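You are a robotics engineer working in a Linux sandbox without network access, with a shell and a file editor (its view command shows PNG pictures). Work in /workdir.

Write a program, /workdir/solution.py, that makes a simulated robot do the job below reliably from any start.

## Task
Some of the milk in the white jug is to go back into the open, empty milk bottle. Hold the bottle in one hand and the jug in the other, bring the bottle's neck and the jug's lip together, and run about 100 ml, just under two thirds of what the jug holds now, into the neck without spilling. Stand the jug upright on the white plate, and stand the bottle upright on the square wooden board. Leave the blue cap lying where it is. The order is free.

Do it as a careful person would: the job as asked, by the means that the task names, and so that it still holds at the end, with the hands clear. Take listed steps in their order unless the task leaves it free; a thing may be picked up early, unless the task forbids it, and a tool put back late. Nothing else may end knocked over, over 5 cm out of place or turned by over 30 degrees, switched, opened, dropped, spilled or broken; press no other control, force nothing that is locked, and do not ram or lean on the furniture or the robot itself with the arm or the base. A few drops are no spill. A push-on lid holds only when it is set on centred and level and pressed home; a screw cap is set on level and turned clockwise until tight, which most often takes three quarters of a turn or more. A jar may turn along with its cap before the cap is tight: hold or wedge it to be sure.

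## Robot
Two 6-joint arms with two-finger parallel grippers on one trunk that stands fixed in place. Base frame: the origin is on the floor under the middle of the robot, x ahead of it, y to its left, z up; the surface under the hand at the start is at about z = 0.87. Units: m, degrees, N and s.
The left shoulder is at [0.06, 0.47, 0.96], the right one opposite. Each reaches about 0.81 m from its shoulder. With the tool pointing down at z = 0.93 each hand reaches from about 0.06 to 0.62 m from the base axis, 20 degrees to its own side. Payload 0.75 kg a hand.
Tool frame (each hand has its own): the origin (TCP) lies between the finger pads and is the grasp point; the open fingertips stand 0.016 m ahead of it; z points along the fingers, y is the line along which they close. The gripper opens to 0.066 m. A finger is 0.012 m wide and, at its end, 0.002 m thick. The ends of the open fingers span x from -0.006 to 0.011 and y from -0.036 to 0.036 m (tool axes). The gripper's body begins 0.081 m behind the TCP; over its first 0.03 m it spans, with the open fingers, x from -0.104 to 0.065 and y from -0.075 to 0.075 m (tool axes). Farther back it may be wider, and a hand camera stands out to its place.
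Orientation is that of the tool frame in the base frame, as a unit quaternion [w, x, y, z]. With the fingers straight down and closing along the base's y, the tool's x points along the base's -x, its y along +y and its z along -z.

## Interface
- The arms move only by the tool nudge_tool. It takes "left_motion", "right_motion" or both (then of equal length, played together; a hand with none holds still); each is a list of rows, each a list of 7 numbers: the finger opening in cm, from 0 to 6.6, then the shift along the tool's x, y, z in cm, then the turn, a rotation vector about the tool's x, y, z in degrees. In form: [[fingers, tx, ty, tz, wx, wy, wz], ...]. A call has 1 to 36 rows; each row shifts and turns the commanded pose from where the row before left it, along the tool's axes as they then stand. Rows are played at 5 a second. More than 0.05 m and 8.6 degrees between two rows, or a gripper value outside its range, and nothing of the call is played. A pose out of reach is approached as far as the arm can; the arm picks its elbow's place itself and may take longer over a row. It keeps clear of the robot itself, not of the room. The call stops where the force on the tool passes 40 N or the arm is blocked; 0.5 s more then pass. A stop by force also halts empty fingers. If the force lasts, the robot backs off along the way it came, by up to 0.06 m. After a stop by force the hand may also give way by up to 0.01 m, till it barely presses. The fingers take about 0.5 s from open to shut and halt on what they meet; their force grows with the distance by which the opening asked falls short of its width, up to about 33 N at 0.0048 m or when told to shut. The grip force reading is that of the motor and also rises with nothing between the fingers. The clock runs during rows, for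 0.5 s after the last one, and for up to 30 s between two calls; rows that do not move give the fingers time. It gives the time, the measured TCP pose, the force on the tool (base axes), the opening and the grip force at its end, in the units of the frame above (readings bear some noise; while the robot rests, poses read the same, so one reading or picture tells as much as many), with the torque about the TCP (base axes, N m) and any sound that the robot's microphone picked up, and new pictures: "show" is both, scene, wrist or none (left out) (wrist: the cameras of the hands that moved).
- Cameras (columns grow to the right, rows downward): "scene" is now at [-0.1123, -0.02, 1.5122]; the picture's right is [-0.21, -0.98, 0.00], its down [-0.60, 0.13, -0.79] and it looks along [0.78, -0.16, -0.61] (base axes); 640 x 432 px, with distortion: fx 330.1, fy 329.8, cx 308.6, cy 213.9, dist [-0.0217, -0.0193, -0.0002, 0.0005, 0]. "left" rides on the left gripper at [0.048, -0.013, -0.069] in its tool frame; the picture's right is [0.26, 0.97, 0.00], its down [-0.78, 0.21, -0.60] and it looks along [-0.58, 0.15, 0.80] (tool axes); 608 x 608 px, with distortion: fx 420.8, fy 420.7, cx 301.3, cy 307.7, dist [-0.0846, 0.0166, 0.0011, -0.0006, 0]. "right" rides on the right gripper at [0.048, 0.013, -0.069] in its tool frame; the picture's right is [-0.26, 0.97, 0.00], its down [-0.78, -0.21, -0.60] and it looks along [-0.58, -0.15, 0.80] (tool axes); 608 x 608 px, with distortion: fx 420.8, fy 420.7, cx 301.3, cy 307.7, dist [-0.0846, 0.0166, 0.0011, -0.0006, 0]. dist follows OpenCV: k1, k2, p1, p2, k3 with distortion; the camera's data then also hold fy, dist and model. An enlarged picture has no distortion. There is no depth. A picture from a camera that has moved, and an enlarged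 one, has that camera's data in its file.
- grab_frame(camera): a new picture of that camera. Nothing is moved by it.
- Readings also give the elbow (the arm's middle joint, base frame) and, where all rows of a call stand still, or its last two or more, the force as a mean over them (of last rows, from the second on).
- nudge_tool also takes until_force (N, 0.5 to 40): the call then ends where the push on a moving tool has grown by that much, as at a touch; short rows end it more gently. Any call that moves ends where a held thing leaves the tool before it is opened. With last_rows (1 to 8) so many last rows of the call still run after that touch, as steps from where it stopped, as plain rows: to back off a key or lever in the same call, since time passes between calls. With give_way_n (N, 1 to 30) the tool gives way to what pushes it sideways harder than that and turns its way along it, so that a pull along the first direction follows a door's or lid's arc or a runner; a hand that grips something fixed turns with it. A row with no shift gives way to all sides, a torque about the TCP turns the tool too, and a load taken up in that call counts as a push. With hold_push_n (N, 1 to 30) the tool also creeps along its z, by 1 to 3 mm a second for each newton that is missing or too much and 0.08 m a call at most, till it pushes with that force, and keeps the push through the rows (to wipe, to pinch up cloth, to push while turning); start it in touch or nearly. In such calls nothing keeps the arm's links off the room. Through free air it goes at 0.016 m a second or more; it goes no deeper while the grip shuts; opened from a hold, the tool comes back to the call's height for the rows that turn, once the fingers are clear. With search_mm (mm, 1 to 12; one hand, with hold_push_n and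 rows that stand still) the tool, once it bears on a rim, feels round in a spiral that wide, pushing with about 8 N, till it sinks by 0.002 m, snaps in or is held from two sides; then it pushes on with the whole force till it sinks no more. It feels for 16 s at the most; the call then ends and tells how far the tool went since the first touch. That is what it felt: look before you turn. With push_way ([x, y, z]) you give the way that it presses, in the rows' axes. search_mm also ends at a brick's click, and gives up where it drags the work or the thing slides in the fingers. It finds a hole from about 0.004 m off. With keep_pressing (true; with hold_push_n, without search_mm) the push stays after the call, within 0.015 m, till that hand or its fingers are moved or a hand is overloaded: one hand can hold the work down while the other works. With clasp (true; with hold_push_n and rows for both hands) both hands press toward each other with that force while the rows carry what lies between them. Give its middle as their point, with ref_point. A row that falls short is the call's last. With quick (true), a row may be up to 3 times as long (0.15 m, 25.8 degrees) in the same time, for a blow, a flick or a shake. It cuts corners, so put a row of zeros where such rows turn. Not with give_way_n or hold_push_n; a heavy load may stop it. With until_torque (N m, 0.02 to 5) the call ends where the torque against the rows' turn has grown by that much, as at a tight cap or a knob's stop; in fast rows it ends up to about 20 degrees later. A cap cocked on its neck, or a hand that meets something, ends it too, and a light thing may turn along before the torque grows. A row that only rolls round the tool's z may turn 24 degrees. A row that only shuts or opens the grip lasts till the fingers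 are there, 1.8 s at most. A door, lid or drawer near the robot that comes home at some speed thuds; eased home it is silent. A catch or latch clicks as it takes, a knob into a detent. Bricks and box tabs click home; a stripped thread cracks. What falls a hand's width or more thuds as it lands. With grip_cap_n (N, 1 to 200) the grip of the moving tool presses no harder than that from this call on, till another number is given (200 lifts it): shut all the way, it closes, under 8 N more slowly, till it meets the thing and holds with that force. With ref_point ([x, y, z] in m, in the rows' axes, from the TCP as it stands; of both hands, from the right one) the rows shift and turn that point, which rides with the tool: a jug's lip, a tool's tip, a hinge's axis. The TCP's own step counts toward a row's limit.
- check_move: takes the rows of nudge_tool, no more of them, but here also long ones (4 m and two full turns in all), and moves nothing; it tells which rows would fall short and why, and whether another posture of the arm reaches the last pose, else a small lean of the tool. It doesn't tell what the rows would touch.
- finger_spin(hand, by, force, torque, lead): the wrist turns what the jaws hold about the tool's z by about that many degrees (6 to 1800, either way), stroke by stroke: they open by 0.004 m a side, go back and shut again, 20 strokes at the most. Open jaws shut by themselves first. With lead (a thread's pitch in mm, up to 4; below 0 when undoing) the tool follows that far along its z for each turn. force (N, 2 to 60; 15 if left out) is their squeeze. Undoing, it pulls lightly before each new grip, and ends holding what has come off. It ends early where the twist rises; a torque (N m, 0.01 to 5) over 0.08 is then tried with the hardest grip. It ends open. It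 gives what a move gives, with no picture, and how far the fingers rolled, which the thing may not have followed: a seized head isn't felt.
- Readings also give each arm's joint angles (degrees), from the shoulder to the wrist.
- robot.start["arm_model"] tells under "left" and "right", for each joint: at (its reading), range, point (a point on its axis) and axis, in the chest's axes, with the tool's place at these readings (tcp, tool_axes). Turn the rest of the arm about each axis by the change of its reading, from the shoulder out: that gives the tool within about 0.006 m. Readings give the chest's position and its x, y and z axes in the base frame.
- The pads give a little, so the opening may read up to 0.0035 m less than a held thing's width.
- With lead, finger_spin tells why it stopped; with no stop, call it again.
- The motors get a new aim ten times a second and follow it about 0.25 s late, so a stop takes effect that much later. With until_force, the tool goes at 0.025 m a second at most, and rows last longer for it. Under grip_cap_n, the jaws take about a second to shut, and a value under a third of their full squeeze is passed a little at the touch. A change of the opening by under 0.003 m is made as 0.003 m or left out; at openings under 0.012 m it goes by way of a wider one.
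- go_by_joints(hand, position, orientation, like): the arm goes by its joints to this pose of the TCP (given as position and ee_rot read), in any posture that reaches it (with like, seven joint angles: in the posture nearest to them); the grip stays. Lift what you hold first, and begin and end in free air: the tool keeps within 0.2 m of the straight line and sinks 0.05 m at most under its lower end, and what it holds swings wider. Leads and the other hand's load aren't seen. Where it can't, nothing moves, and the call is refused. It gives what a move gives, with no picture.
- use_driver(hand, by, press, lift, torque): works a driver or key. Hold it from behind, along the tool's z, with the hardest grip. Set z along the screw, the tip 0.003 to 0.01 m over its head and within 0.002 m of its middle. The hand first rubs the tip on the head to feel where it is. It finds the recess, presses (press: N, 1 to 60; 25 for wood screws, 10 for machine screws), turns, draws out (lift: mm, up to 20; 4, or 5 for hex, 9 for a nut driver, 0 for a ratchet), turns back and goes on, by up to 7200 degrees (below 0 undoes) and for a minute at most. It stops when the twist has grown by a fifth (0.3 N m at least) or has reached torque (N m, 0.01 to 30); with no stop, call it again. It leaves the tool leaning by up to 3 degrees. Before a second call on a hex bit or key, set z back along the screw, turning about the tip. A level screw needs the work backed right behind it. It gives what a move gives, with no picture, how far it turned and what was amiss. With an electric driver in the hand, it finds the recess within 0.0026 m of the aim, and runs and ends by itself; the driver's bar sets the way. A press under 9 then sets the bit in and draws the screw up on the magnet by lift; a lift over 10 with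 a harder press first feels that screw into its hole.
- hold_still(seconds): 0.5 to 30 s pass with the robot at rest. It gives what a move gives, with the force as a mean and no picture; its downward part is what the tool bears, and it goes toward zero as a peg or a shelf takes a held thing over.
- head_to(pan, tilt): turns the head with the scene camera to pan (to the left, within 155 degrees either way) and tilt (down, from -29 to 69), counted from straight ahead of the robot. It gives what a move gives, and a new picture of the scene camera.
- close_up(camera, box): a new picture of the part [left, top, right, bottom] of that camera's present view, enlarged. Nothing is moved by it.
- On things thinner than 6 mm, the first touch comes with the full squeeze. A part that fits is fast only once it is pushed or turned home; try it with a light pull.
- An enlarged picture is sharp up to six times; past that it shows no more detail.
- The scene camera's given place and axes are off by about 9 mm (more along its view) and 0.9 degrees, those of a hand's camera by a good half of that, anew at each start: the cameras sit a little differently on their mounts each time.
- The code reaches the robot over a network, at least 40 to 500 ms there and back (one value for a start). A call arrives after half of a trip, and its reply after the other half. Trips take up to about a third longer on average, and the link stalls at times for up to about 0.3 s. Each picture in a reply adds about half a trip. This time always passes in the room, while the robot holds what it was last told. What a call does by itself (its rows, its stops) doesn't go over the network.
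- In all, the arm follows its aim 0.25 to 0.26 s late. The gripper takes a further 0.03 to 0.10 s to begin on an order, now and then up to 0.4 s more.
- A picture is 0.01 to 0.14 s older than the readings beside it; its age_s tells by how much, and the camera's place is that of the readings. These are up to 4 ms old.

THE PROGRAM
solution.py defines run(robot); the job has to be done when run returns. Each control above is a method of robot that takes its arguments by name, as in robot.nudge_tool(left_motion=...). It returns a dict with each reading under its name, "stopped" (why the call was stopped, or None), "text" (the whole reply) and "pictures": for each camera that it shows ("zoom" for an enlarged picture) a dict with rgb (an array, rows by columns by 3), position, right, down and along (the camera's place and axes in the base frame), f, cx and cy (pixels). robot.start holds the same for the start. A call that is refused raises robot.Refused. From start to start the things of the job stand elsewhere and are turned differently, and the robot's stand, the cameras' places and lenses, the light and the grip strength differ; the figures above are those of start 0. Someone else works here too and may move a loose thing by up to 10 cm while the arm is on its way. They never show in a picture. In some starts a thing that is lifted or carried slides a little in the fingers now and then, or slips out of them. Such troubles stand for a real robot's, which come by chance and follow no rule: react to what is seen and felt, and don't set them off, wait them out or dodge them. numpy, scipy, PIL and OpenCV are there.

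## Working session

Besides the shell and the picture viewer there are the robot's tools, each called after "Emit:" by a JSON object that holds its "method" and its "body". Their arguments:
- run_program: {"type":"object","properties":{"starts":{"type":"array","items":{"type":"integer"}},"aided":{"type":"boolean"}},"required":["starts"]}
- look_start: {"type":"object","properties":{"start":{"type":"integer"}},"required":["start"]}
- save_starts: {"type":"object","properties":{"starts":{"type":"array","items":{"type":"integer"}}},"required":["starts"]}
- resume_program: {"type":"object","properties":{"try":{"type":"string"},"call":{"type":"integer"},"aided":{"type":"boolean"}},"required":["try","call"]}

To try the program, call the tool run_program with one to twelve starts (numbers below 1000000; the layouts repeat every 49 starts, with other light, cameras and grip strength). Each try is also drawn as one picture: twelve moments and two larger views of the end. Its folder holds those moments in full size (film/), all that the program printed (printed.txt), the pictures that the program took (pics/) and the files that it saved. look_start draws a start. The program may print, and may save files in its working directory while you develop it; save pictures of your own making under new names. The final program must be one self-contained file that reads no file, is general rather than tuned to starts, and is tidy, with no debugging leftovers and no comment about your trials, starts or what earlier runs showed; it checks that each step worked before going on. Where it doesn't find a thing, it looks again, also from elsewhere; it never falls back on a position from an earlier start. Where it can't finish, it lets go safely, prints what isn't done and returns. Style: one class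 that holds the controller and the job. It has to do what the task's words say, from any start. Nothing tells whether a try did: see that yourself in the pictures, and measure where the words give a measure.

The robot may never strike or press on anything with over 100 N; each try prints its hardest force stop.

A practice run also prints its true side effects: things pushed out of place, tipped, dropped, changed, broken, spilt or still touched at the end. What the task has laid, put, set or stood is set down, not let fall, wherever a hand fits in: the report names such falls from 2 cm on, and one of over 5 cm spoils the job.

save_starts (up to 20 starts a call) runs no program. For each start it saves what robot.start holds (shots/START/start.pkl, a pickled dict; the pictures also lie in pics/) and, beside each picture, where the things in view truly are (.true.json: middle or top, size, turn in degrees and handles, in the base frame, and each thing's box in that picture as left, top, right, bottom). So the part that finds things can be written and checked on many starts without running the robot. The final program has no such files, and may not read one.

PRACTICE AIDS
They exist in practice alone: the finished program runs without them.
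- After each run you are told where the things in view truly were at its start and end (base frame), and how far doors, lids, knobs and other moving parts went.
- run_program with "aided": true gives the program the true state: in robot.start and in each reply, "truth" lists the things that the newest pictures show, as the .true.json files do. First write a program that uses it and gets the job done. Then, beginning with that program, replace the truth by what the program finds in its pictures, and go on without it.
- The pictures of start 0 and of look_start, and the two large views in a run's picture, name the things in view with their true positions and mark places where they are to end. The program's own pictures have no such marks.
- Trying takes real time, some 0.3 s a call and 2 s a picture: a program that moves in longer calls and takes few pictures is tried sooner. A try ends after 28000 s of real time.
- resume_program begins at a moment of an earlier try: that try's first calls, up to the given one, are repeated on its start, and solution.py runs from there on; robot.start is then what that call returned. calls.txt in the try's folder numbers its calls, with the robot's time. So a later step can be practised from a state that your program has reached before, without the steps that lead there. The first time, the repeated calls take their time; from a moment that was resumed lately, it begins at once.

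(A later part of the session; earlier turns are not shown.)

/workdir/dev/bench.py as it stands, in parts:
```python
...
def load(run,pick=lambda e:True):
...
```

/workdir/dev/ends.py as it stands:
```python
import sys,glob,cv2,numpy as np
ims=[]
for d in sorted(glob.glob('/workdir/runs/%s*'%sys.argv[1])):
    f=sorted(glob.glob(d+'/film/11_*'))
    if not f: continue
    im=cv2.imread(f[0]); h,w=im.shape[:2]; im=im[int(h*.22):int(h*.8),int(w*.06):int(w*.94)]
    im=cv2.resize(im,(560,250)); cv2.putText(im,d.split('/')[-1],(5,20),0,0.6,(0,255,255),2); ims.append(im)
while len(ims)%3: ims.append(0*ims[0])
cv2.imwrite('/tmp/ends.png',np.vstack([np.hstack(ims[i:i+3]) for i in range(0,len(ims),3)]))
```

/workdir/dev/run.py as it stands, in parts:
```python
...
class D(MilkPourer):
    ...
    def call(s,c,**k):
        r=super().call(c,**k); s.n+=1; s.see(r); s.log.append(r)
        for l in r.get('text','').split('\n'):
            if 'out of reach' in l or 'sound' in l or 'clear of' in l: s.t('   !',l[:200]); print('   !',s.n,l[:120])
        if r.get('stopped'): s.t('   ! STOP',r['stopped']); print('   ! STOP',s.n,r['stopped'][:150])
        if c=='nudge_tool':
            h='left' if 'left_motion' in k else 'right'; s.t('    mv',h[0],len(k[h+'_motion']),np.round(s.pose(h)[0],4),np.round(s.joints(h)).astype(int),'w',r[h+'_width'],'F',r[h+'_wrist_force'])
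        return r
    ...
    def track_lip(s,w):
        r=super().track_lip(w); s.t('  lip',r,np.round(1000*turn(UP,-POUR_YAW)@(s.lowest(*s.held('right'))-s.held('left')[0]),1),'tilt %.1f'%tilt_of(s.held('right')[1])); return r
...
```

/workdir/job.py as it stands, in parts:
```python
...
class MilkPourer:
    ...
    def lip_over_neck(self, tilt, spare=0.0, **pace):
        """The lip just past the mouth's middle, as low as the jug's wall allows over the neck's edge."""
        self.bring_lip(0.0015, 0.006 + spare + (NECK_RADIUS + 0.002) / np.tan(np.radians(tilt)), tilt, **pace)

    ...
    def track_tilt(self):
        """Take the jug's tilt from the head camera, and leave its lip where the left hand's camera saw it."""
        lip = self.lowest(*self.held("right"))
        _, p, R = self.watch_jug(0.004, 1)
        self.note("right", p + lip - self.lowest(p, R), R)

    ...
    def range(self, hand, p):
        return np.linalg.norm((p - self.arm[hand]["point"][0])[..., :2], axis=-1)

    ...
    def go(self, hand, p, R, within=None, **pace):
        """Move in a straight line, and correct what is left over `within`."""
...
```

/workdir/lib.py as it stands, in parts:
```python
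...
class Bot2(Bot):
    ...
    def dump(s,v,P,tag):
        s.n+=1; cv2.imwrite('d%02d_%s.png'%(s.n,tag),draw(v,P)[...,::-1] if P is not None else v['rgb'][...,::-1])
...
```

View /tmp/lips.png

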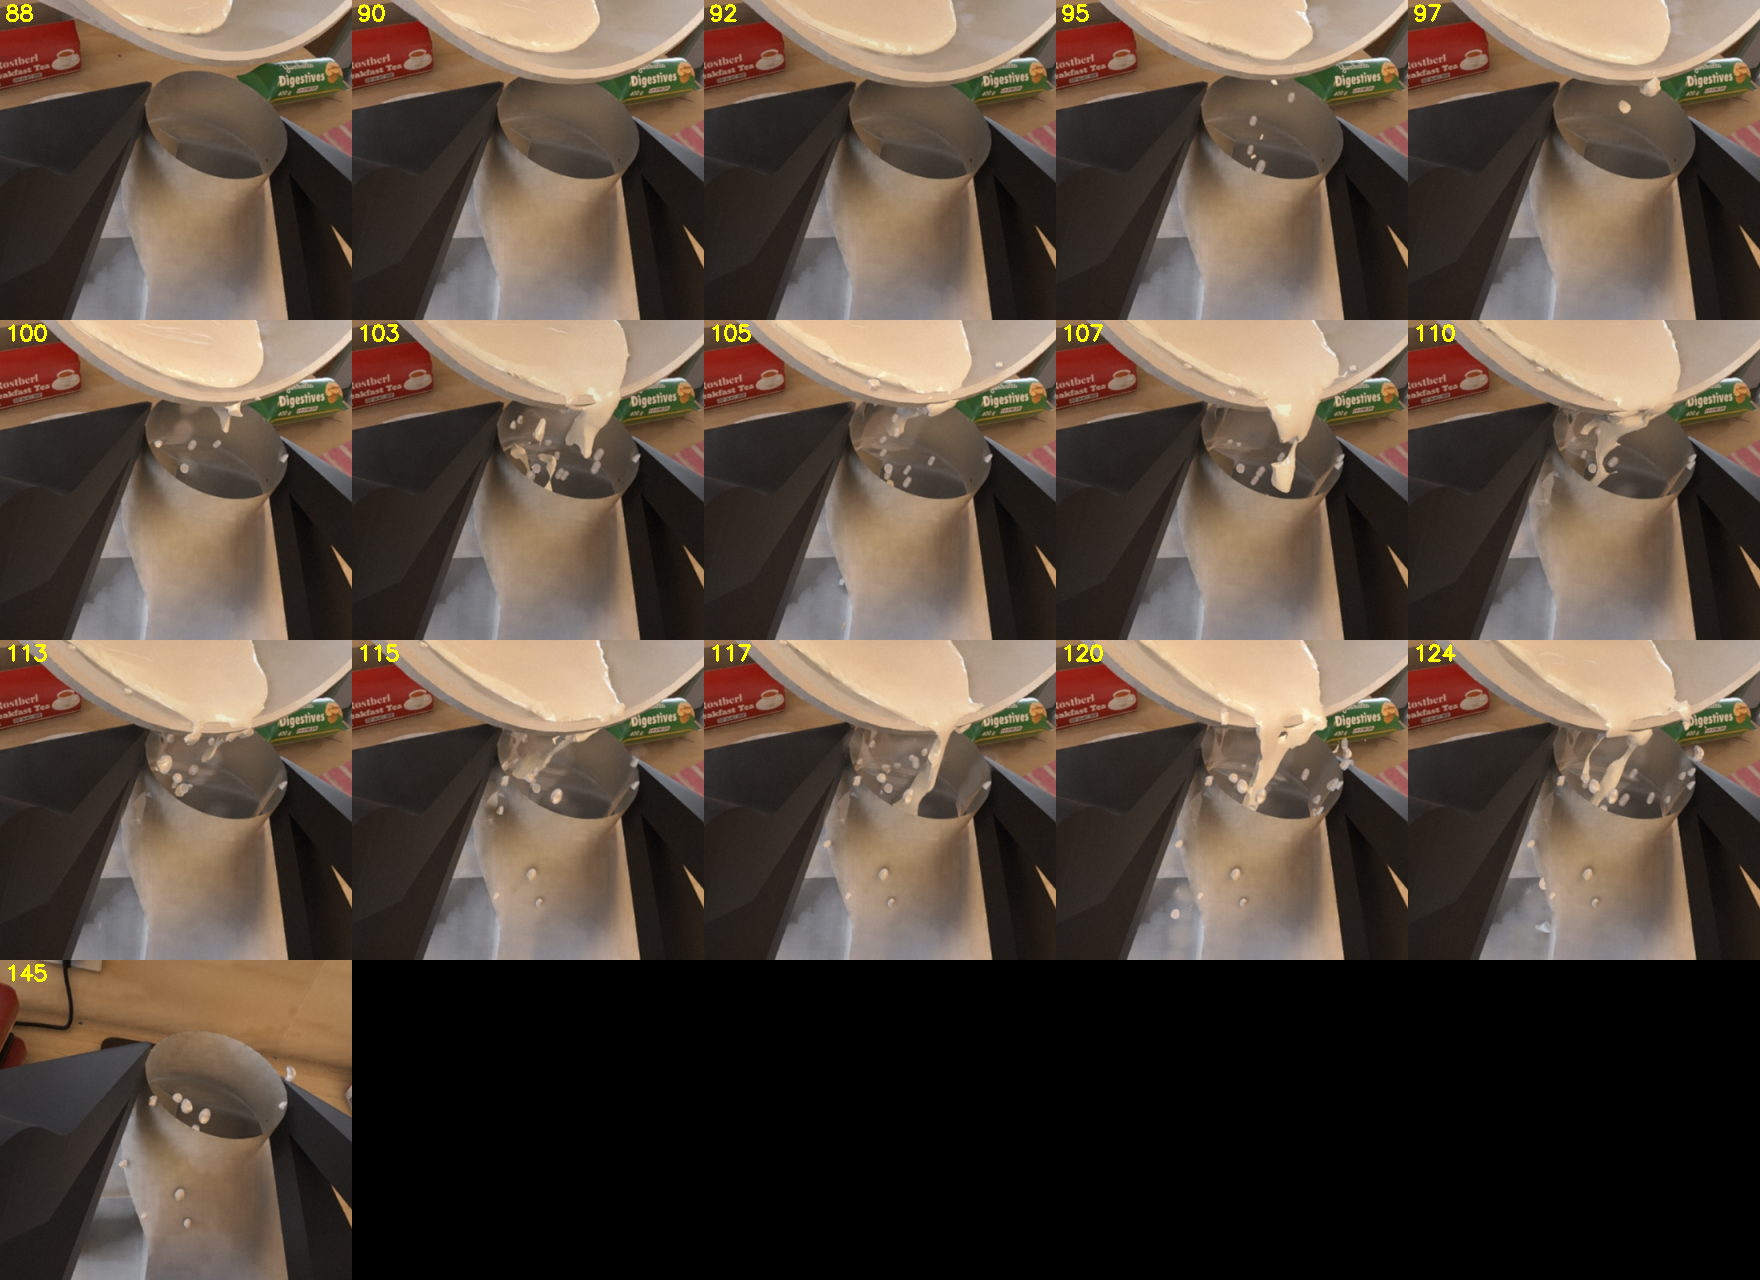

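```bash
cd /workdir; ls runs | head -24 | tr '\n' ' '; python3 - <<'E'
import cv2,glob,numpy as np
ims=[]
for r in ['010_start32','011_start32','012_start32','013_start32','014_start32','015_start32','017_start32','019_start32','020_start32','021_start32','034_start135','034_start136']:
    f=sorted(glob.glob('/workdir/runs/%s/film/*'%r))
    if not f: continue
    im=cv2.imread(f[-1]); im=cv2.resize(im[170:340,200:480],None,fx=1.6,fy=1.6,interpolation=cv2.INTER_CUBIC); cv2.putText(im,r,(5,20),0,0.6,(0,255,255),2); ims.append(im)
while len(ims)%4: ims.append(0*ims[0])
cv2.imwrite('/tmp/a.png',np.vstack([np.hstack(ims[i:i+4]) for i in range(0,len(ims),4)]))
E
```

```text
004_start0 005_start0 006_start20 007_start20 008_start20 009_start1 009_start10 009_start2 009_start21 009_start29 009_start30 009_start36 009_start8 010_start32 011_start32 012_start32 013_start32 014_start32 015_start32 016_start32 017_start32 018_start32 019_start32 020_start32 
```

View /tmp/a.png

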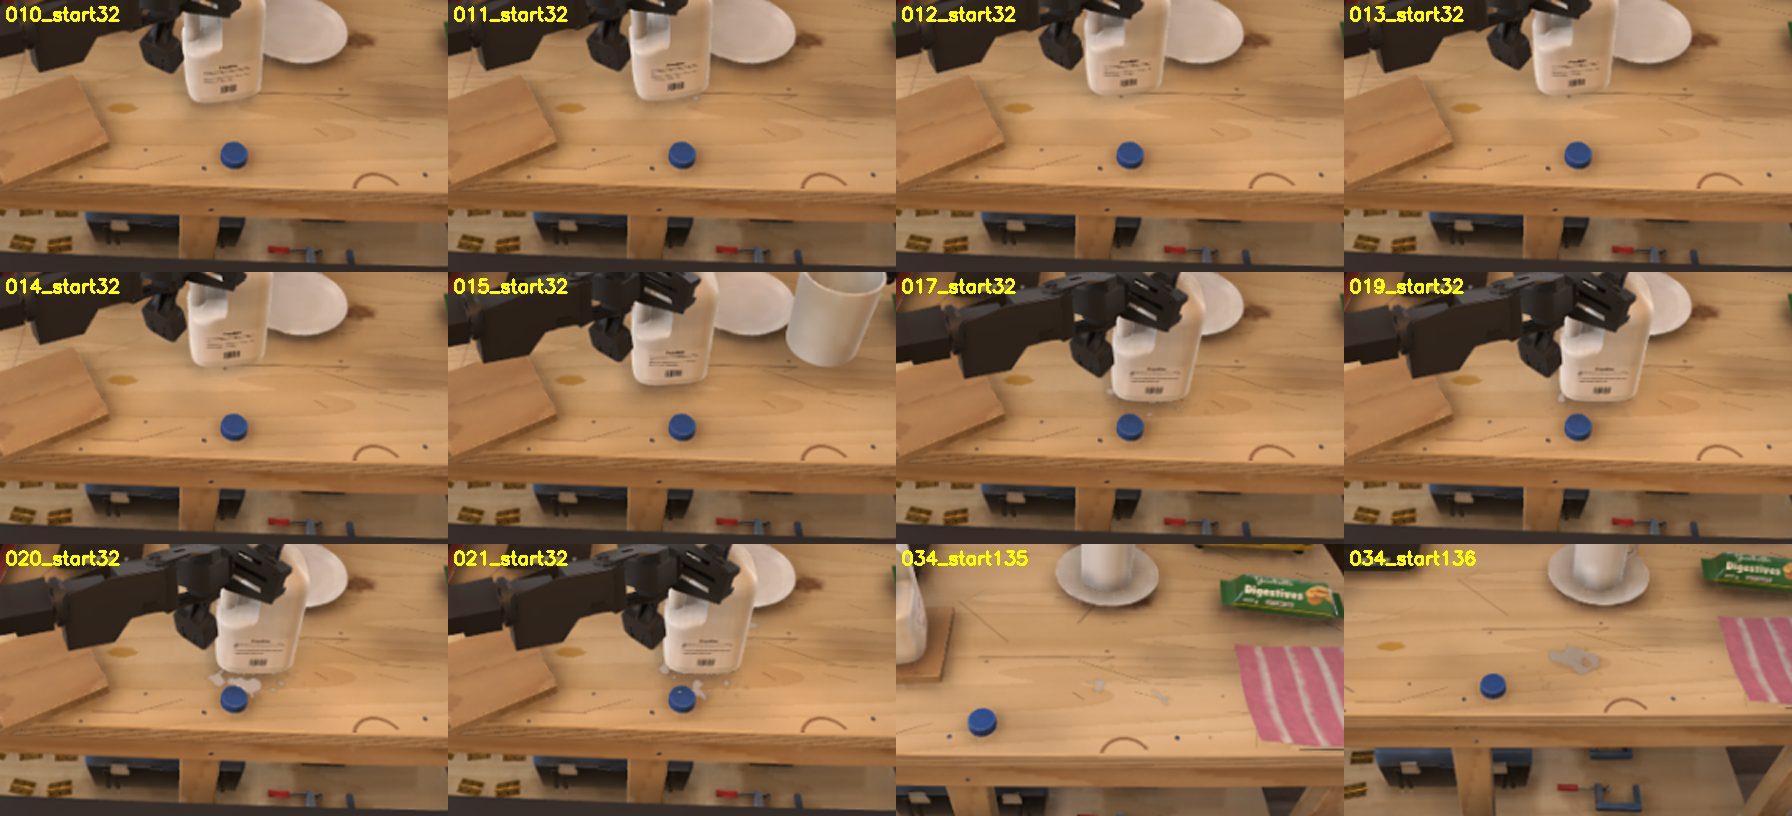

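```bash
cd /workdir; python3 dev/ends.py 033; python3 - <<'E'
import cv2,glob,numpy as np
ims=[]
for r in ['033_start32','033_start71','034_start136']:
    f=sorted(glob.glob('/workdir/runs/%s/film/*'%r))
    im=cv2.imread(f[-1]); ims.append(im)
cv2.imwrite('/tmp/a.png',np.hstack(ims))
E
```

```text
(no output)
```

View /tmp/a.png

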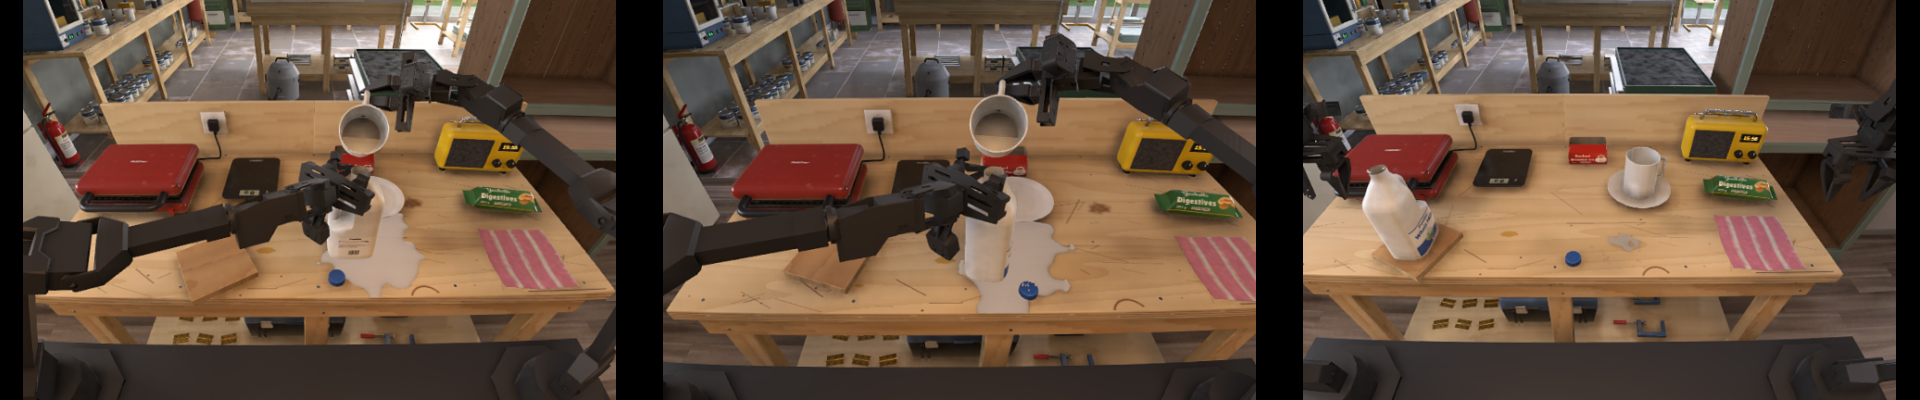

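```bash
cd /workdir; cat > dev/stub.py <<'E'
import sys; sys.path.insert(0,'/workdir/dev')
from run import go
def run(robot): go(robot)
E
cp dev/stub.py solution.py
```

```text
(no output)
```

Emit:
{"method": "run_program", "body": {"starts": [136], "aided": true}}

```text
start 136: the program ran to its end; ended at 170 s after 156 calls; force stops 1, the hardest at 40 N; side effects: none; picture: runs/035_start136/film.png
truly, at the start (base frame, m): milk bottle middle [0.469, 0.195, 0.991], turned -20.0 degrees; plastic water jug middle [0.422, -0.144, 0.935], turned 122.0 degrees; side plate middle [0.643, -0.17, 0.88], turned -82.0 degrees; veneered panel middle [0.41, 0.439, 0.879], turned 65.0 degrees; dish cloth middle [0.432, -0.468, 0.871], its own corners [[0.526, -0.567, 0.871], [0.532, -0.379, 0.871], [0.344, -0.372, 0.871], [0.338, -0.56, 0.871]], 100% lying open; sandwich press switch middle [0.579, 0.49, 0.898], turned to -7.0 degrees (shut -7.0, open 7.0); packet of digestives middle [0.619, -0.48, 0.903], turned -100.0 degrees
truly, at the end (base frame, m): milk bottle middle [0.407, 0.44, 1.009], turned -4.0 degrees; plastic water jug middle [0.651, -0.179, 0.941], turned -49.0 degrees; side plate middle [0.643, -0.17, 0.88], turned -82.0 degrees; veneered panel middle [0.41, 0.439, 0.879], turned 65.0 degrees; dish cloth middle [0.432, -0.468, 0.871], its own corners [[0.526, -0.567, 0.871], [0.532, -0.379, 0.871], [0.344, -0.372, 0.871], [0.338, -0.56, 0.871]], 100% lying open; sandwich press switch middle [0.579, 0.49, 0.898], turned to -7.0 degrees (shut -7.0, open 7.0); packet of digestives middle [0.619, -0.48, 0.903], turned -100.0 degrees
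truly, parts that move: sandwich press switch turns from -7 (shut) to 7 (open) degrees: -7 at the start, -7 to -7 on the way, -7 at the end; radio volume knob turns from 0 (shut) to 270 (open) degrees: 0 at the start, 0 to 0 on the way, 0 at the end; kitchen scale tare button slides from 0 (shut) to 2 (open) mm: -0 at the start, -0 to -0 on the way, -0 at the end; radio tuning knob turns from 0 (shut) to 270 (open) degrees: 0 at the start, 0 to 0 on the way, 0 at the end; sandwich press plate turns from 0 (shut) to 100 (open) degrees: -0 at the start, -0 to -0 on the way, -0 at the end
   ! STOP 23 stopped in row 5 (right hand): the force on the tool passed its limit at 40 N (the readings are from after the stop); the commanded pose is now the me
Trouble: the right hand was stopped: stopped in row 5 (right hand): the force on the tool passed its limit at 40 N (the readings are from after the stop); the commanded pose is now the measured one
Poured 98 of 163 ml.
The bottle stands 5 mm from the middle of the board.
The jug stands 5 mm from the middle of the plate.
The job is done.
```

```bash
cd /workdir; sed -n 1,400p runs/035_start136/trace.txt | awk '$1>=9 && $1<=42' | cut -c1-210
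```

```text
 10   1.6   fit5 spot body 0.53 [ 0.4346 -0.1539  0.9999] d [ 0.1 -0.1 -0.1] tilt 0.0 yaw 164 T [0.422, -0.144, 0.935] 122.0 0
 10   1.6   colour jug [0.9986]
 10   1.6   fit6 with_handle jug 0.52 [ 0.4345 -0.1539  1.0001] d [-0.2  0.1  0.1] tilt 0.0 yaw 123 T [0.422, -0.144, 0.935] 122.0 0
 10   1.6 turn_jug
 11   7.7     mv r 13 [ 0.3995 -0.2137  1.0619] [36 -5 99  2 58 -4] w 0.066 F [1.9, 0.8, 6.9]
 11   7.7 find jug
 13   7.7   fit7 spot body 0.50 [ 0.4346 -0.154   0.9999] d [ 0.2 -0.1 -0.1] tilt 0.0 yaw 164 T [0.422, -0.144, 0.935] 122.0 0
 13   7.7   colour jug [0.9991]
 13   7.7   fit8 with_handle jug 0.50 [ 0.4345 -0.1539  1.    ] d [-0.1  0.1  0.1] tilt 0.0 yaw 123 T [0.422, -0.144, 0.935] 122.0 0
 14   7.7   fit9 seek body 0.57 [ 0.432  -0.1609  1.0027] d [-2.6 -4.4  5.1] tilt 1.6 yaw 123 T [0.422, -0.144, 0.935] 122.0 0
 14   7.7   fit10 with_handle jug 0.57 [ 0.432  -0.1609  1.0027] d [-0. -0.  0.] tilt 1.6 yaw 120 T [0.422, -0.144, 0.935] 122.0 0
 14   7.7   learn jug miss [ 3.  7. -3.] 1.6 ->  [ 0.  1. -1.] [ 0.4  0.2 -0.  -0.9 -0.5 -1.2] [ 1.  5. -1.]
 15   9.9     mv r 3 [ 0.4468 -0.2052  1.0258] [32  3 96  5 54 -8] w 0.04 F [-11.9, -7.0, -4.0]
 16  10.7     mv r 1 [ 0.4504 -0.2062  1.0284] [32  3 96  6 53 -9] w 0.04 F [-7.2, -3.0, -7.3]
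 17  10.7   fit11 sight body 0.55 [ 0.434  -0.1534  1.0003] d [-0.4  1.1 -0.4] tilt 0.2 yaw 123 T [0.422, -0.144, 0.935] 122.0 0
 17  10.7   learn jug miss [ 1. -1. -0.] 0.2 ->  [ 0. -0. -0.] [ 0.4  0.2 -0.  -0.8 -0.6 -1.5] [ 1.  5. -1.]
 18  12.6     mv r 4 [ 0.4653 -0.191   0.9888] [32  9 97  6 47 -9] w 0.04 F [-0.9, -1.6, 4.1]
 19  14.1     mv r 5 [ 0.4656 -0.1919  0.9878] [32  9 97  6 47 -9] w 0.0036 F [-3.5, -1.2, -1.2]
 20  15.3     mv r 3 [ 0.4645 -0.1932  1.0032] [32  8 94  6 52 -9] w 0.0036 F [-0.5, 0.9, -12.2]
 21  16.3     mv r 2 [ 0.4425 -0.2078  1.0169] [ 32   2 100   6  50  -9] w 0.0027 F [15.7, 8.3, 1.8]
 22  21.3     mv r 22 [ 0.3609 -0.1742  1.014 ] [ 52  26  66 -18 110 137] w 0.0027 F [-13.4, -16.2, -0.8]
 23  23.0    ! STOP stopped in row 5 (right hand): the force on the tool passed its limit at 40 N (the readings are from after the stop); the commanded pose is now the measured one
 23  23.0     mv r 5 [ 0.3611 -0.1754  1.0079] [ 52  24  70 -19 106 139] w 0.0033 F [-1.0, -0.9, 0.2]
 24  24.2     mv r 3 [ 0.3615 -0.1756  1.0076] [ 52  24  71 -19 105 140] w 0.0032 F [3.1, 10.0, 35.9]
 24  24.2   EXC turn_jug the right hand was stopped: stopped in row 5 (right hand): the force on the tool passed its limit at 40 N (the readings are from after the stop); the commanded pose is now the measured 
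 24  24.2   EXC take_jug the right hand was stopped: stopped in row 5 (right hand): the force on the tool passed its limit at 40 N (the readings are from after the stop); the commanded pose is now the measured 
 24  24.2   EXC pour the right hand was stopped: stopped in row 5 (right hand): the force on the tool passed its limit at 40 N (the readings are from after the stop); the commanded pose is now the measured one
 24  24.2 jug_aside
 24  24.2 put_back left
 24  24.2 withdraw left
 24  24.2 put_back right
 24  24.2 withdraw right
 25  25.6     mv r 4 [ 0.3613 -0.1742  1.0035] [ 52  24  71 -18 104 140] w 0.0323 F [-5.3, -6.9, -0.3]
 26  27.1     mv r 5 [ 0.36   -0.148   1.0417] [ 54  30  54 -18 116 138] w 0.0322 F [-15.1, -20.6, -9.1]
 27  31.7     mv r 20 [ 0.3014 -0.4663  1.1571] [ -1 -20  92   1 108   0] w 0.066 F [10.5, 1.2, 11.3]
 27  31.7 pour
 27  31.7 take_jug
 27  31.7 find jug
 29  31.7   fit12 spot body 0.57 [ 0.4223 -0.1764  0.9997] d [-0.2 -1.5 -0.4] tilt 0.0 yaw 162 T [0.438, -0.185, 0.935] -9.0 0
 29  31.7   colour jug [0.9978]
 29  31.7   fit13 with_handle jug 0.57 [ 0.4223 -0.1764  0.9997] d [-0.  0.  0.] tilt 0.0 yaw -18 T [0.438, -0.185, 0.935] -9.0 0
 30  35.5     mv r 14 [ 0.4162 -0.2954  1.0473] [  6  -7 111  47  64 -80] w 0.066 F [1.7, -0.7, 7.0]
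 31  36.3     mv r 1 [ 0.4145 -0.2945  1.0249] [  6  -6 115  49  60 -85] w 0.066 F [1.4, -0.9, 6.4]
 31  36.3 find jug
 33  36.3   fit14 spot body 0.57 [ 0.4218 -0.1763  1.0001] d [-0.5  0.   0.4] tilt 0.0 yaw 162 T [0.438, -0.185, 0.935] -9.0 0
 33  36.3   colour jug [0.9947]
 33  36.3   fit15 with_handle jug 0.57 [ 0.4218 -0.1763  1.0001] d [-0.  0.  0.] tilt 0.0 yaw -18 T [0.438, -0.185, 0.935] -9.0 0
 34  36.3   fit16 seek body 0.57 [ 0.4217 -0.1778  0.9989] d [ 0.6 -1.1  1.2] tilt 0.7 yaw -18 T [0.438, -0.185, 0.935] -9.0 0
 34  36.3   fit17 with_handle jug 0.57 [ 0.4217 -0.1779  0.9989] d [-0.  -0.1  0. ] tilt 0.8 yaw -9 T [0.438, -0.185, 0.935] -9.0 0
 34  36.3   learn jug miss [0. 2. 1.] 0.8 ->  [-0.  1. -0.] [ 0.3  0.1 -0.  -0.4 -0.5 -2.3] [ 3.  5. -2.]
 35  38.5     mv r 4 [ 0.4768 -0.245   0.9722] [   5   17  109   79   66 -118] w 0.066 F [-13.8, -2.3, 0.5]
 36  38.5   fit18 sight jug 0.50 [ 0.4219 -0.1779  0.9984] d [-0.1 -0.8 -2. ] tilt 0.1 yaw -8 T [0.438, -0.185, 0.935] -9.0 0
 36  38.5   learn jug miss [-0.  2.  2.] 0.1 ->  [-0.  1.  1.] [ 0.3  0.   0.  -0.4 -0.3 -2.3] [ 3.  5. -2.]
 37  40.2     mv r 3 [ 0.4954 -0.2187  0.963 ] [   8   22  104   81   64 -117] w 0.03 F [-14.7, -3.4, 1.1]
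 38  41.6     mv r 4 [ 0.5022 -0.186   0.9508] [  13   25  101   84   61 -118] w 0.03 F [-14.3, -4.6, 3.3]
 39  43.2     mv r 5 [ 0.5024 -0.185   0.9503] [  13   25  101   84   61 -118] w 0.0098 F [1.2, 0.9, 0.2]
 40  43.2   fit19 sight jug 0.50 [ 0.4238 -0.1767  0.999 ] d [ 2.   0.6 -0.1] tilt 0.1 yaw -6 T [0.44, -0.184, 0.935] -8.0 0
 40  43.2 take_bottle
 40  43.2 find bottle
 42  43.2   fit20 spot neck 0.76 [0.4646 0.2001 1.111 ] d [-0.2 -3.1  0.1] tilt 0.2 yaw -161 T [0.469, 0.195, 0.991] -20.0 0
 42  43.2   colour bottle [1.]
```

View /workdir/runs/035_start136/film.png

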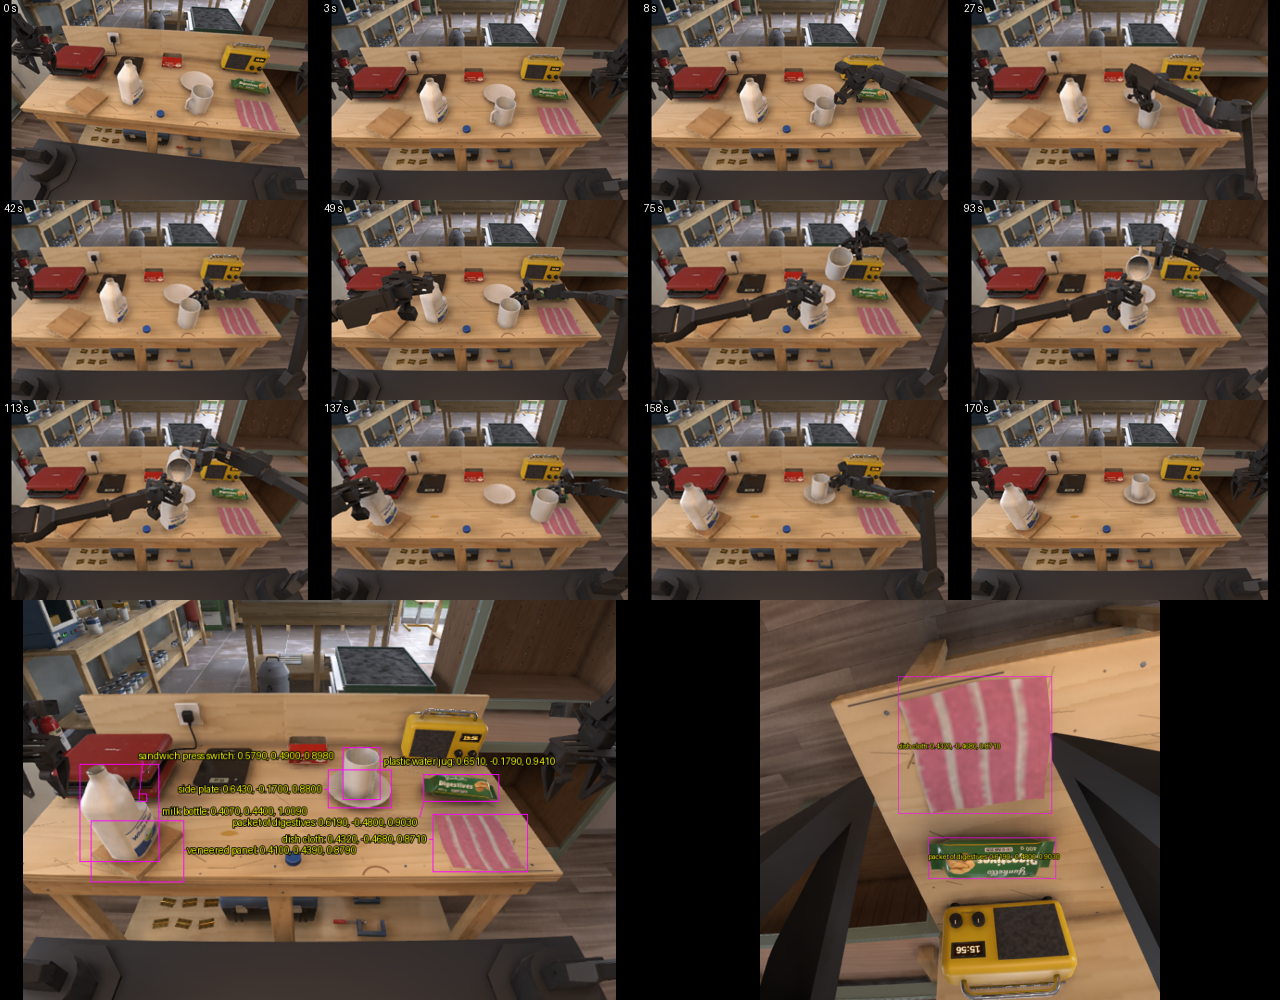

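```bash
cd /workdir; grep -n "run_out" -B6 -A60 runs/035_start136/trace.txt | grep -v "fit" | cut -c1-150 | head -50; cat dev/bench.py | head -40
```

```text
118- 71  80.0     mv r 9 [ 0.517  -0.1184  1.2478] [  25    9   72   59   43 -111] w 0.0097 F [21.2, 8.5, 7.5]
120- 73  81.2   edge 14.8 sharp 0.044 V 172.0
121- 74  82.3     mv r 2 [ 0.521  -0.1191  1.2413] [  25   10   72   60   43 -110] w 0.0097 F [1.4, 1.4, 3.6]
123- 76  83.5   edge 16.4 sharp 0.045 V 170.8
124: 76  83.5 run_out 70.00469129177264 80.8706859234193
125- 77  85.6     mv r 7 [ 0.4907 -0.1166  1.2502] [  28    3   80   63   36 -121] w 0.0097 F [19.2, 7.7, 6.1]
128- 78  85.6   lip True [ 5.5  8.  17.8] tilt 62.0
129- 79  86.7     mv r 2 [ 0.492  -0.1072  1.25  ] [  29    4   80   63   35 -123] w 0.0095 F [-13.0, -9.6, -9.5]
135- 80  86.7   lip True [ 3.7  2.9 16.5] tilt 64.4
136- 81  88.2     mv r 3 [ 0.4887 -0.1048  1.2527] [  30    3   81   65   33 -129] w 0.0076 F [18.2, 9.1, 6.4]
142- 82  88.2   lip True [ 4.   1.5 15.9] tilt 67.9
143- 83  89.7     mv r 3 [ 0.4891 -0.1024  1.2532] [  30    4   81   67   32 -131] w 0.0076 F [-1.7, -2.1, 2.1]
149- 84  89.7   lip True [ 2.  -1.2 14.6] tilt 69.1
150- 85  91.0     mv r 2 [ 0.4872 -0.1035  1.2537] [  30    3   82   68   32 -132] w 0.0076 F [18.7, 9.6, 5.9]
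156- 86  91.0   lip True [ 2.1 -0.3 14.5] tilt 69.7
157- 87  92.5     mv r 3 [ 0.4857 -0.1028  1.2546] [  30    3   82   67   31 -133] w 0.0076 F [17.8, 7.9, 4.8]
163- 88  92.5   lip True [ 2.2 -0.6 14.1] tilt 70.7
165- 90  95.4     mv r 9 [ 0.4788 -0.1031  1.259 ] [  31    2   84   70   29 -139] w 0.0076 F [18.1, 8.6, 6.3]
171- 91  95.4   lip True [ 1.8  0.5 12.1] tilt 72.0
172- 92  96.9     mv r 3 [ 0.4777 -0.1022  1.2602] [  31    1   84   72   29 -142] w 0.0076 F [17.5, 8.1, 5.9]
178- 93  96.9   lip True [ 0.5 -0.3 11.3] tilt 73.3
179- 94  98.3     mv r 2 [ 0.4754 -0.1017  1.261 ] [  32    1   85   72   29 -143] w 0.0076 F [15.3, 6.9, 2.2]
"offline benchmark of job.fit on recorded views"
import sys; sys.path.insert(0,'/workdir'); sys.path.insert(0,'/workdir/dev')
import pickle,glob,os,time,numpy as np,cv2
from PIL import Image
from util import draw,sheet,over
from job import *
np.set_printoptions(precision=4,suppress=True,linewidth=200)
c=MilkPourer.__new__(MilkPourer)
def picture(run,n):
    m=sum(l.split()[3] in('grab_frame','close_up','head_to') for l in open(run+'/calls.txt').readlines()[:n] if len(l.split())>3)
    f=sorted(glob.glob(run+'/pics/*.png'))[2+m]; return np.array(Image.open(f).convert('RGB')),f.split('_')[-1][:-4]
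def load(run,pick=lambda e:True):
    "yields dict per recorded fit"
    run='/workdir/runs/'+run if '/' not in run else run
    for k,n,name,who,v,p,R,a,kw,out,*w in pickle.load(open(run+'/views.pkl','rb')):
        e=dict(run=run.split('/')[-1],k=k,n=n,name=name,who=who,p=p,R=R,a=a,kw=kw,out=out)
        if not pick(e): continue
        rgb,cam=picture(run,n); v=dict(v,rgb=rgb,log=np.log(rgb.astype(np.float32)+6))
        if 'mask' in v: v['hidden']=cv2.imdecode(v['mask'],0)
        e.update(v=v,cam=cam,o=getattr(c,name+'_outline')); yield e
def old(run):
    run='/workdir/runs/'+run; log=pickle.load(open(run+'/log.pkl','rb')); S=pickle.load(open('/workdir/dev/state.pkl','rb'))
    for n,name,v,P,p,R,a,kw,out in pickle.load(open(run+'/fits.pkl','rb')):
        cam,pic=list(log[n]['pictures'].items())[0]; v=dict(v,rgb=pic['rgb'],log=np.log(pic['rgb'].astype(np.float32)+6))
        if cam!='zoom':
            c.state=[r for r in log[:n+1] if 'left_position' in r][-1]; hp,hR=c.pose(cam); c.mount={cam:(hR.T@(v['eye']-hp),hR.T@v['axes'])}; v=c.hand_view(cam,pic)
        yield dict(run=run.split('/')[-1],k=n,n=n,name=name,who='',p=p,R=R,a=a,kw=kw,out=out,v=v,cam=cam,o=getattr(c,name+'_outline'))
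if __name__=='__main__':
    B=[e for e in old('016_start32') if e['out'][2]>0.44 and e['n'] not in (34,32)]+[e for e in old('020_start32') if e['n'] in (6,14,26)]
    for e in load('022_start0',lambda e:e['k'] in (44,46,3)): B.append(e)
    for e in B:
        v=e['v']; d=np.linalg.norm(e['out'][0]-v['eye']); z=e['cam']=='zoom'
        e['sig']=(0.008,2,2,50) if z else (0.01,3,2,100) if d>0.15 else (0.005,2,1.5,70)
    pickle.dump(B if 0 else [{k:x for k,x in e.items() if k!='o'} for e in B],open('/workdir/dev/bench.pkl','wb')); print(len(B))
```

```bash
cd /workdir; cat > solution.py <<'E'
import sys; sys.path.insert(0,'/workdir/dev')
from run import *
class X(D):
    def run_out(s,first,last):
        for short, spare, widths in ((8, 0.006, (0.005,)), (5, 0.002, (0.003, 0.006)), (2, 0, (0.002, 0.005))):
            s.lip_over_neck(first - short, spare, step=0.005, angle=1.5); s.track_lip(widths)
        s.track_tilt(); out=[]
        def burst(tag,n):
            for k in range(n):
                r=s.call('grab_frame',camera='left'); pic=r['pictures']['left']
                out.append((tag,r.get('time'),pic.get('age_s'),pic['rgb'][60:330,60:520].copy()))
        s.lip_over_neck(67.5,angle=0.5); s.track_lip((0.001,0.004)); burst('step',14)
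        s.call('hold_still',seconds=3); burst('rest3',12)
        s.lip_over_neck(68.5,angle=0.5); burst('step2',14)
        pickle.dump(out,open('burst.pkl','wb')); raise SystemExit
def run(robot):
    try: go(robot,replay=('035_start136',76),cls=X)
    except SystemExit: pass
E
```

```text
(no output)
```

Emit:
{"method": "resume_program", "body": {"try": "035_start136", "call": 76, "aided": true}}

```text
start 136: the program ran to its end; ended at 106 s after 51 calls; force stops 1, the hardest at 40 N; side effects: water jug tipped; milk is still touched; water jug is still touched; picture: runs/036_start136/film.png
truly, at the start (base frame, m): milk bottle middle [0.469, 0.195, 0.991], turned -20.0 degrees; plastic water jug middle [0.422, -0.144, 0.935], turned 122.0 degrees; side plate middle [0.643, -0.17, 0.88], turned -82.0 degrees; veneered panel middle [0.41, 0.439, 0.879], turned 65.0 degrees; dish cloth middle [0.432, -0.468, 0.871], its own corners [[0.526, -0.567, 0.871], [0.532, -0.379, 0.871], [0.344, -0.372, 0.871], [0.338, -0.56, 0.871]], 100% lying open; sandwich press switch middle [0.579, 0.49, 0.898], turned to -7.0 degrees (shut -7.0, open 7.0); packet of digestives middle [0.619, -0.48, 0.903], turned -100.0 degrees
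truly, at the end (base frame, m): milk bottle middle [0.394, -0.102, 1.024], turned -60.0 degrees; plastic water jug middle [0.478, -0.114, 1.191], turned -4.0 degrees; side plate middle [0.643, -0.17, 0.88], turned -82.0 degrees; veneered panel middle [0.41, 0.439, 0.879], turned 65.0 degrees; lid middle [0.37, 0.03, 0.877], turned 90.0 degrees
truly, parts that move: sandwich press switch turns from -7 (shut) to 7 (open) degrees: -7 at the start, -7 to -7 on the way, -7 at the end; radio volume knob turns from 0 (shut) to 270 (open) degrees: 0 at the start, 0 to 0 on the way, 0 at the end; radio tuning knob turns from 0 (shut) to 270 (open) degrees: 0 at the start, 0 to 0 on the way, 0 at the end
   ! STOP 23 stopped in row 5 (right hand): the force on the tool passed its limit at 40 N (the readings are from after the stop); the commanded pose is now the me
Trouble: the right hand was stopped: stopped in row 5 (right hand): the force on the tool passed its limit at 40 N (the readings are from after the stop); the commanded pose is now the measured one
```

```bash
cd /workdir; tail -52 runs/036_start136/calls.txt | tr '\n' ';' | sed 's/grab_frame//g'; python3 - <<'E'
import pickle,cv2,numpy as np
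B=pickle.load(open('/workdir/runs/036_start136/burst.pkl','rb')); ims=[]
for t,tm,age,im in B:
    im=cv2.resize(im[...,::-1],None,fx=0.48,fy=0.48,interpolation=cv2.INTER_AREA); cv2.putText(im,'%s %s'%(t,age),(3,125),0,0.45,(0,255,255),1); ims.append(im)
while len(ims)%7: ims.append(0*ims[0])
cv2.imwrite('/tmp/a.png',np.vstack([np.hstack(ims[i:i+7]) for i in range(0,len(ims),7)]))
E
```

```text
76 83.5 s close_up;77 93.1 s nudge_tool;78 93.1 s ;79 94.5 s nudge_tool;80 94.5 s ;81 96.0 s nudge_tool;82 96.0 s ;83 96.4 s close_up;84 97.8 s nudge_tool;85 97.9 s ;86 98.2 s ;87 98.3 s ;88 98.4 s ;89 98.5 s ;90 98.6 s ;91 98.7 s ;92 98.8 s ;93 98.8 s ;94 98.9 s ;95 99.0 s ;96 99.1 s ;97 99.4 s ;98 99.5 s ;99 99.5 s ;100 103.1 s hold_still;101 103.2 s ;102 103.3 s ;103 103.3 s ;104 103.4 s ;105 103.5 s ;106 103.6 s ;107 103.7 s ;108 103.8 s ;109 103.8 s ;110 103.9 s ;111 104.0 s ;112 104.1 s ;113 105.3 s nudge_tool;114 105.3 s ;115 105.4 s ;116 105.5 s ;117 105.6 s ;118 105.7 s ;119 105.8 s ;120 105.9 s ;121 106.0 s ;122 106.0 s ;123 106.1 s ;124 106.2 s ;125 106.3 s ;126 106.4 s ;127 106.4 s ;
```

View /tmp/a.png

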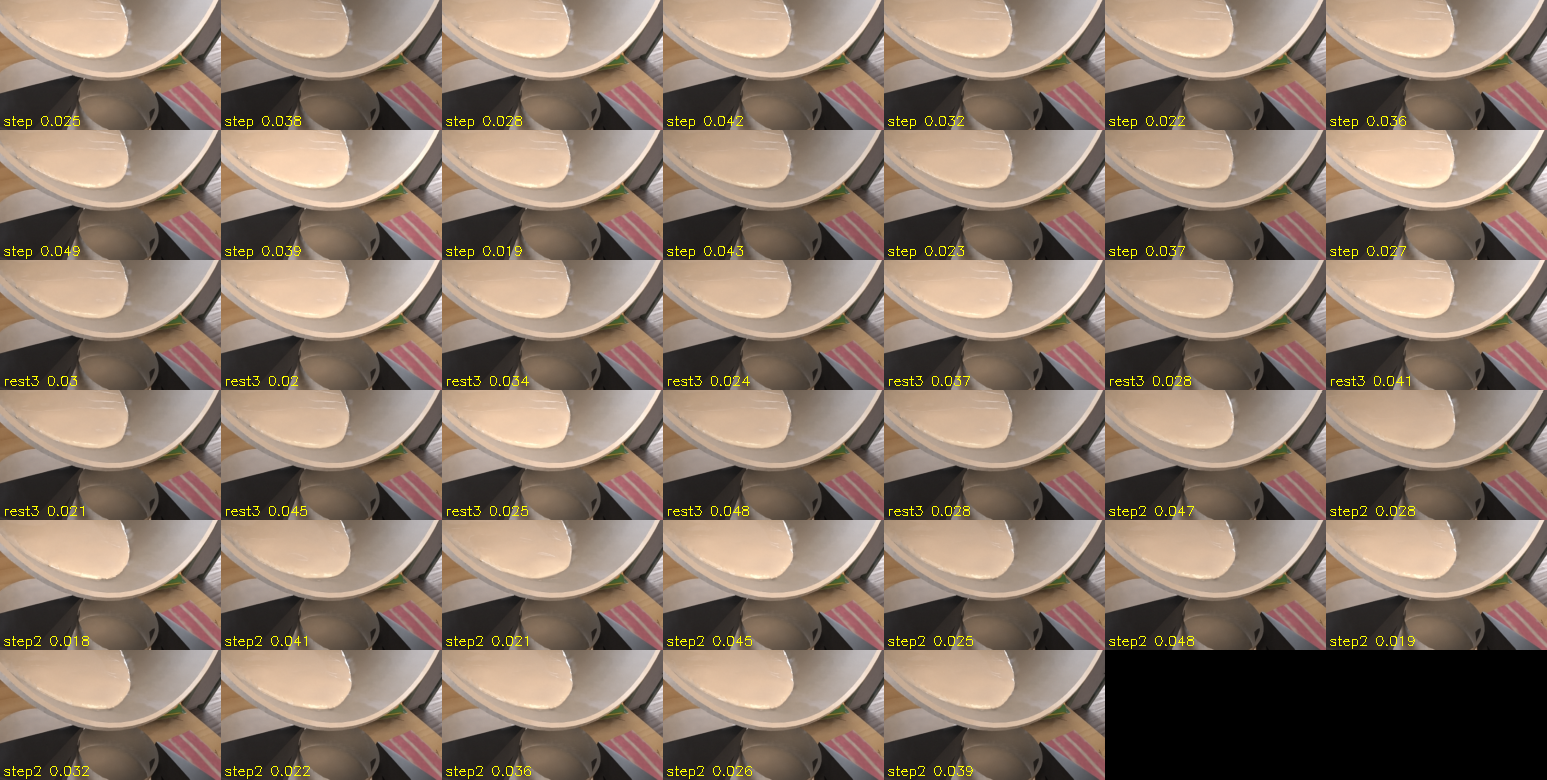

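```bash
cd /workdir; cat > dev/puddles.py <<'E'
import sys,glob,cv2,numpy as np,json
ims=[]
for pre in sys.argv[1:]:
  for d in sorted(glob.glob('/workdir/runs/%s*'%pre)):
    if 'Poured' not in open(d+'/printed.txt').read(): continue
    f=sorted(glob.glob(d+'/pics/*_scene.png'))[-1]; j=json.load(open(f[:-3]+'json')); im=cv2.imread(f)
    A=np.array([j['right'],j['down'],j['along']]); g=np.stack(np.meshgrid(np.linspace(0.04,-0.24,190),np.linspace(0.52,0.28,160)),-1)
    P=np.dstack([g[...,1],g[...,0],0.87+0*g[...,0]]); q=(P-j['position'])@A.T
    uv=(np.array([j['cx'],j['cy']])+j['f']*q[...,:2]/q[...,2:]).astype(np.float32)
    w=cv2.remap(im,uv,None,cv2.INTER_CUBIC); cv2.putText(w,d.split('/')[-1].replace('start',''),(3,14),0,0.5,(0,0,0),1); ims.append(w)
while len(ims)%8: ims.append(0*ims[0])
cv2.imwrite('/tmp/a.png',np.vstack([np.hstack(ims[i:i+8]) for i in range(0,len(ims),8)]))
E
python3 dev/puddles.py 030 031 032 034 035
```

```text
(no output)
```

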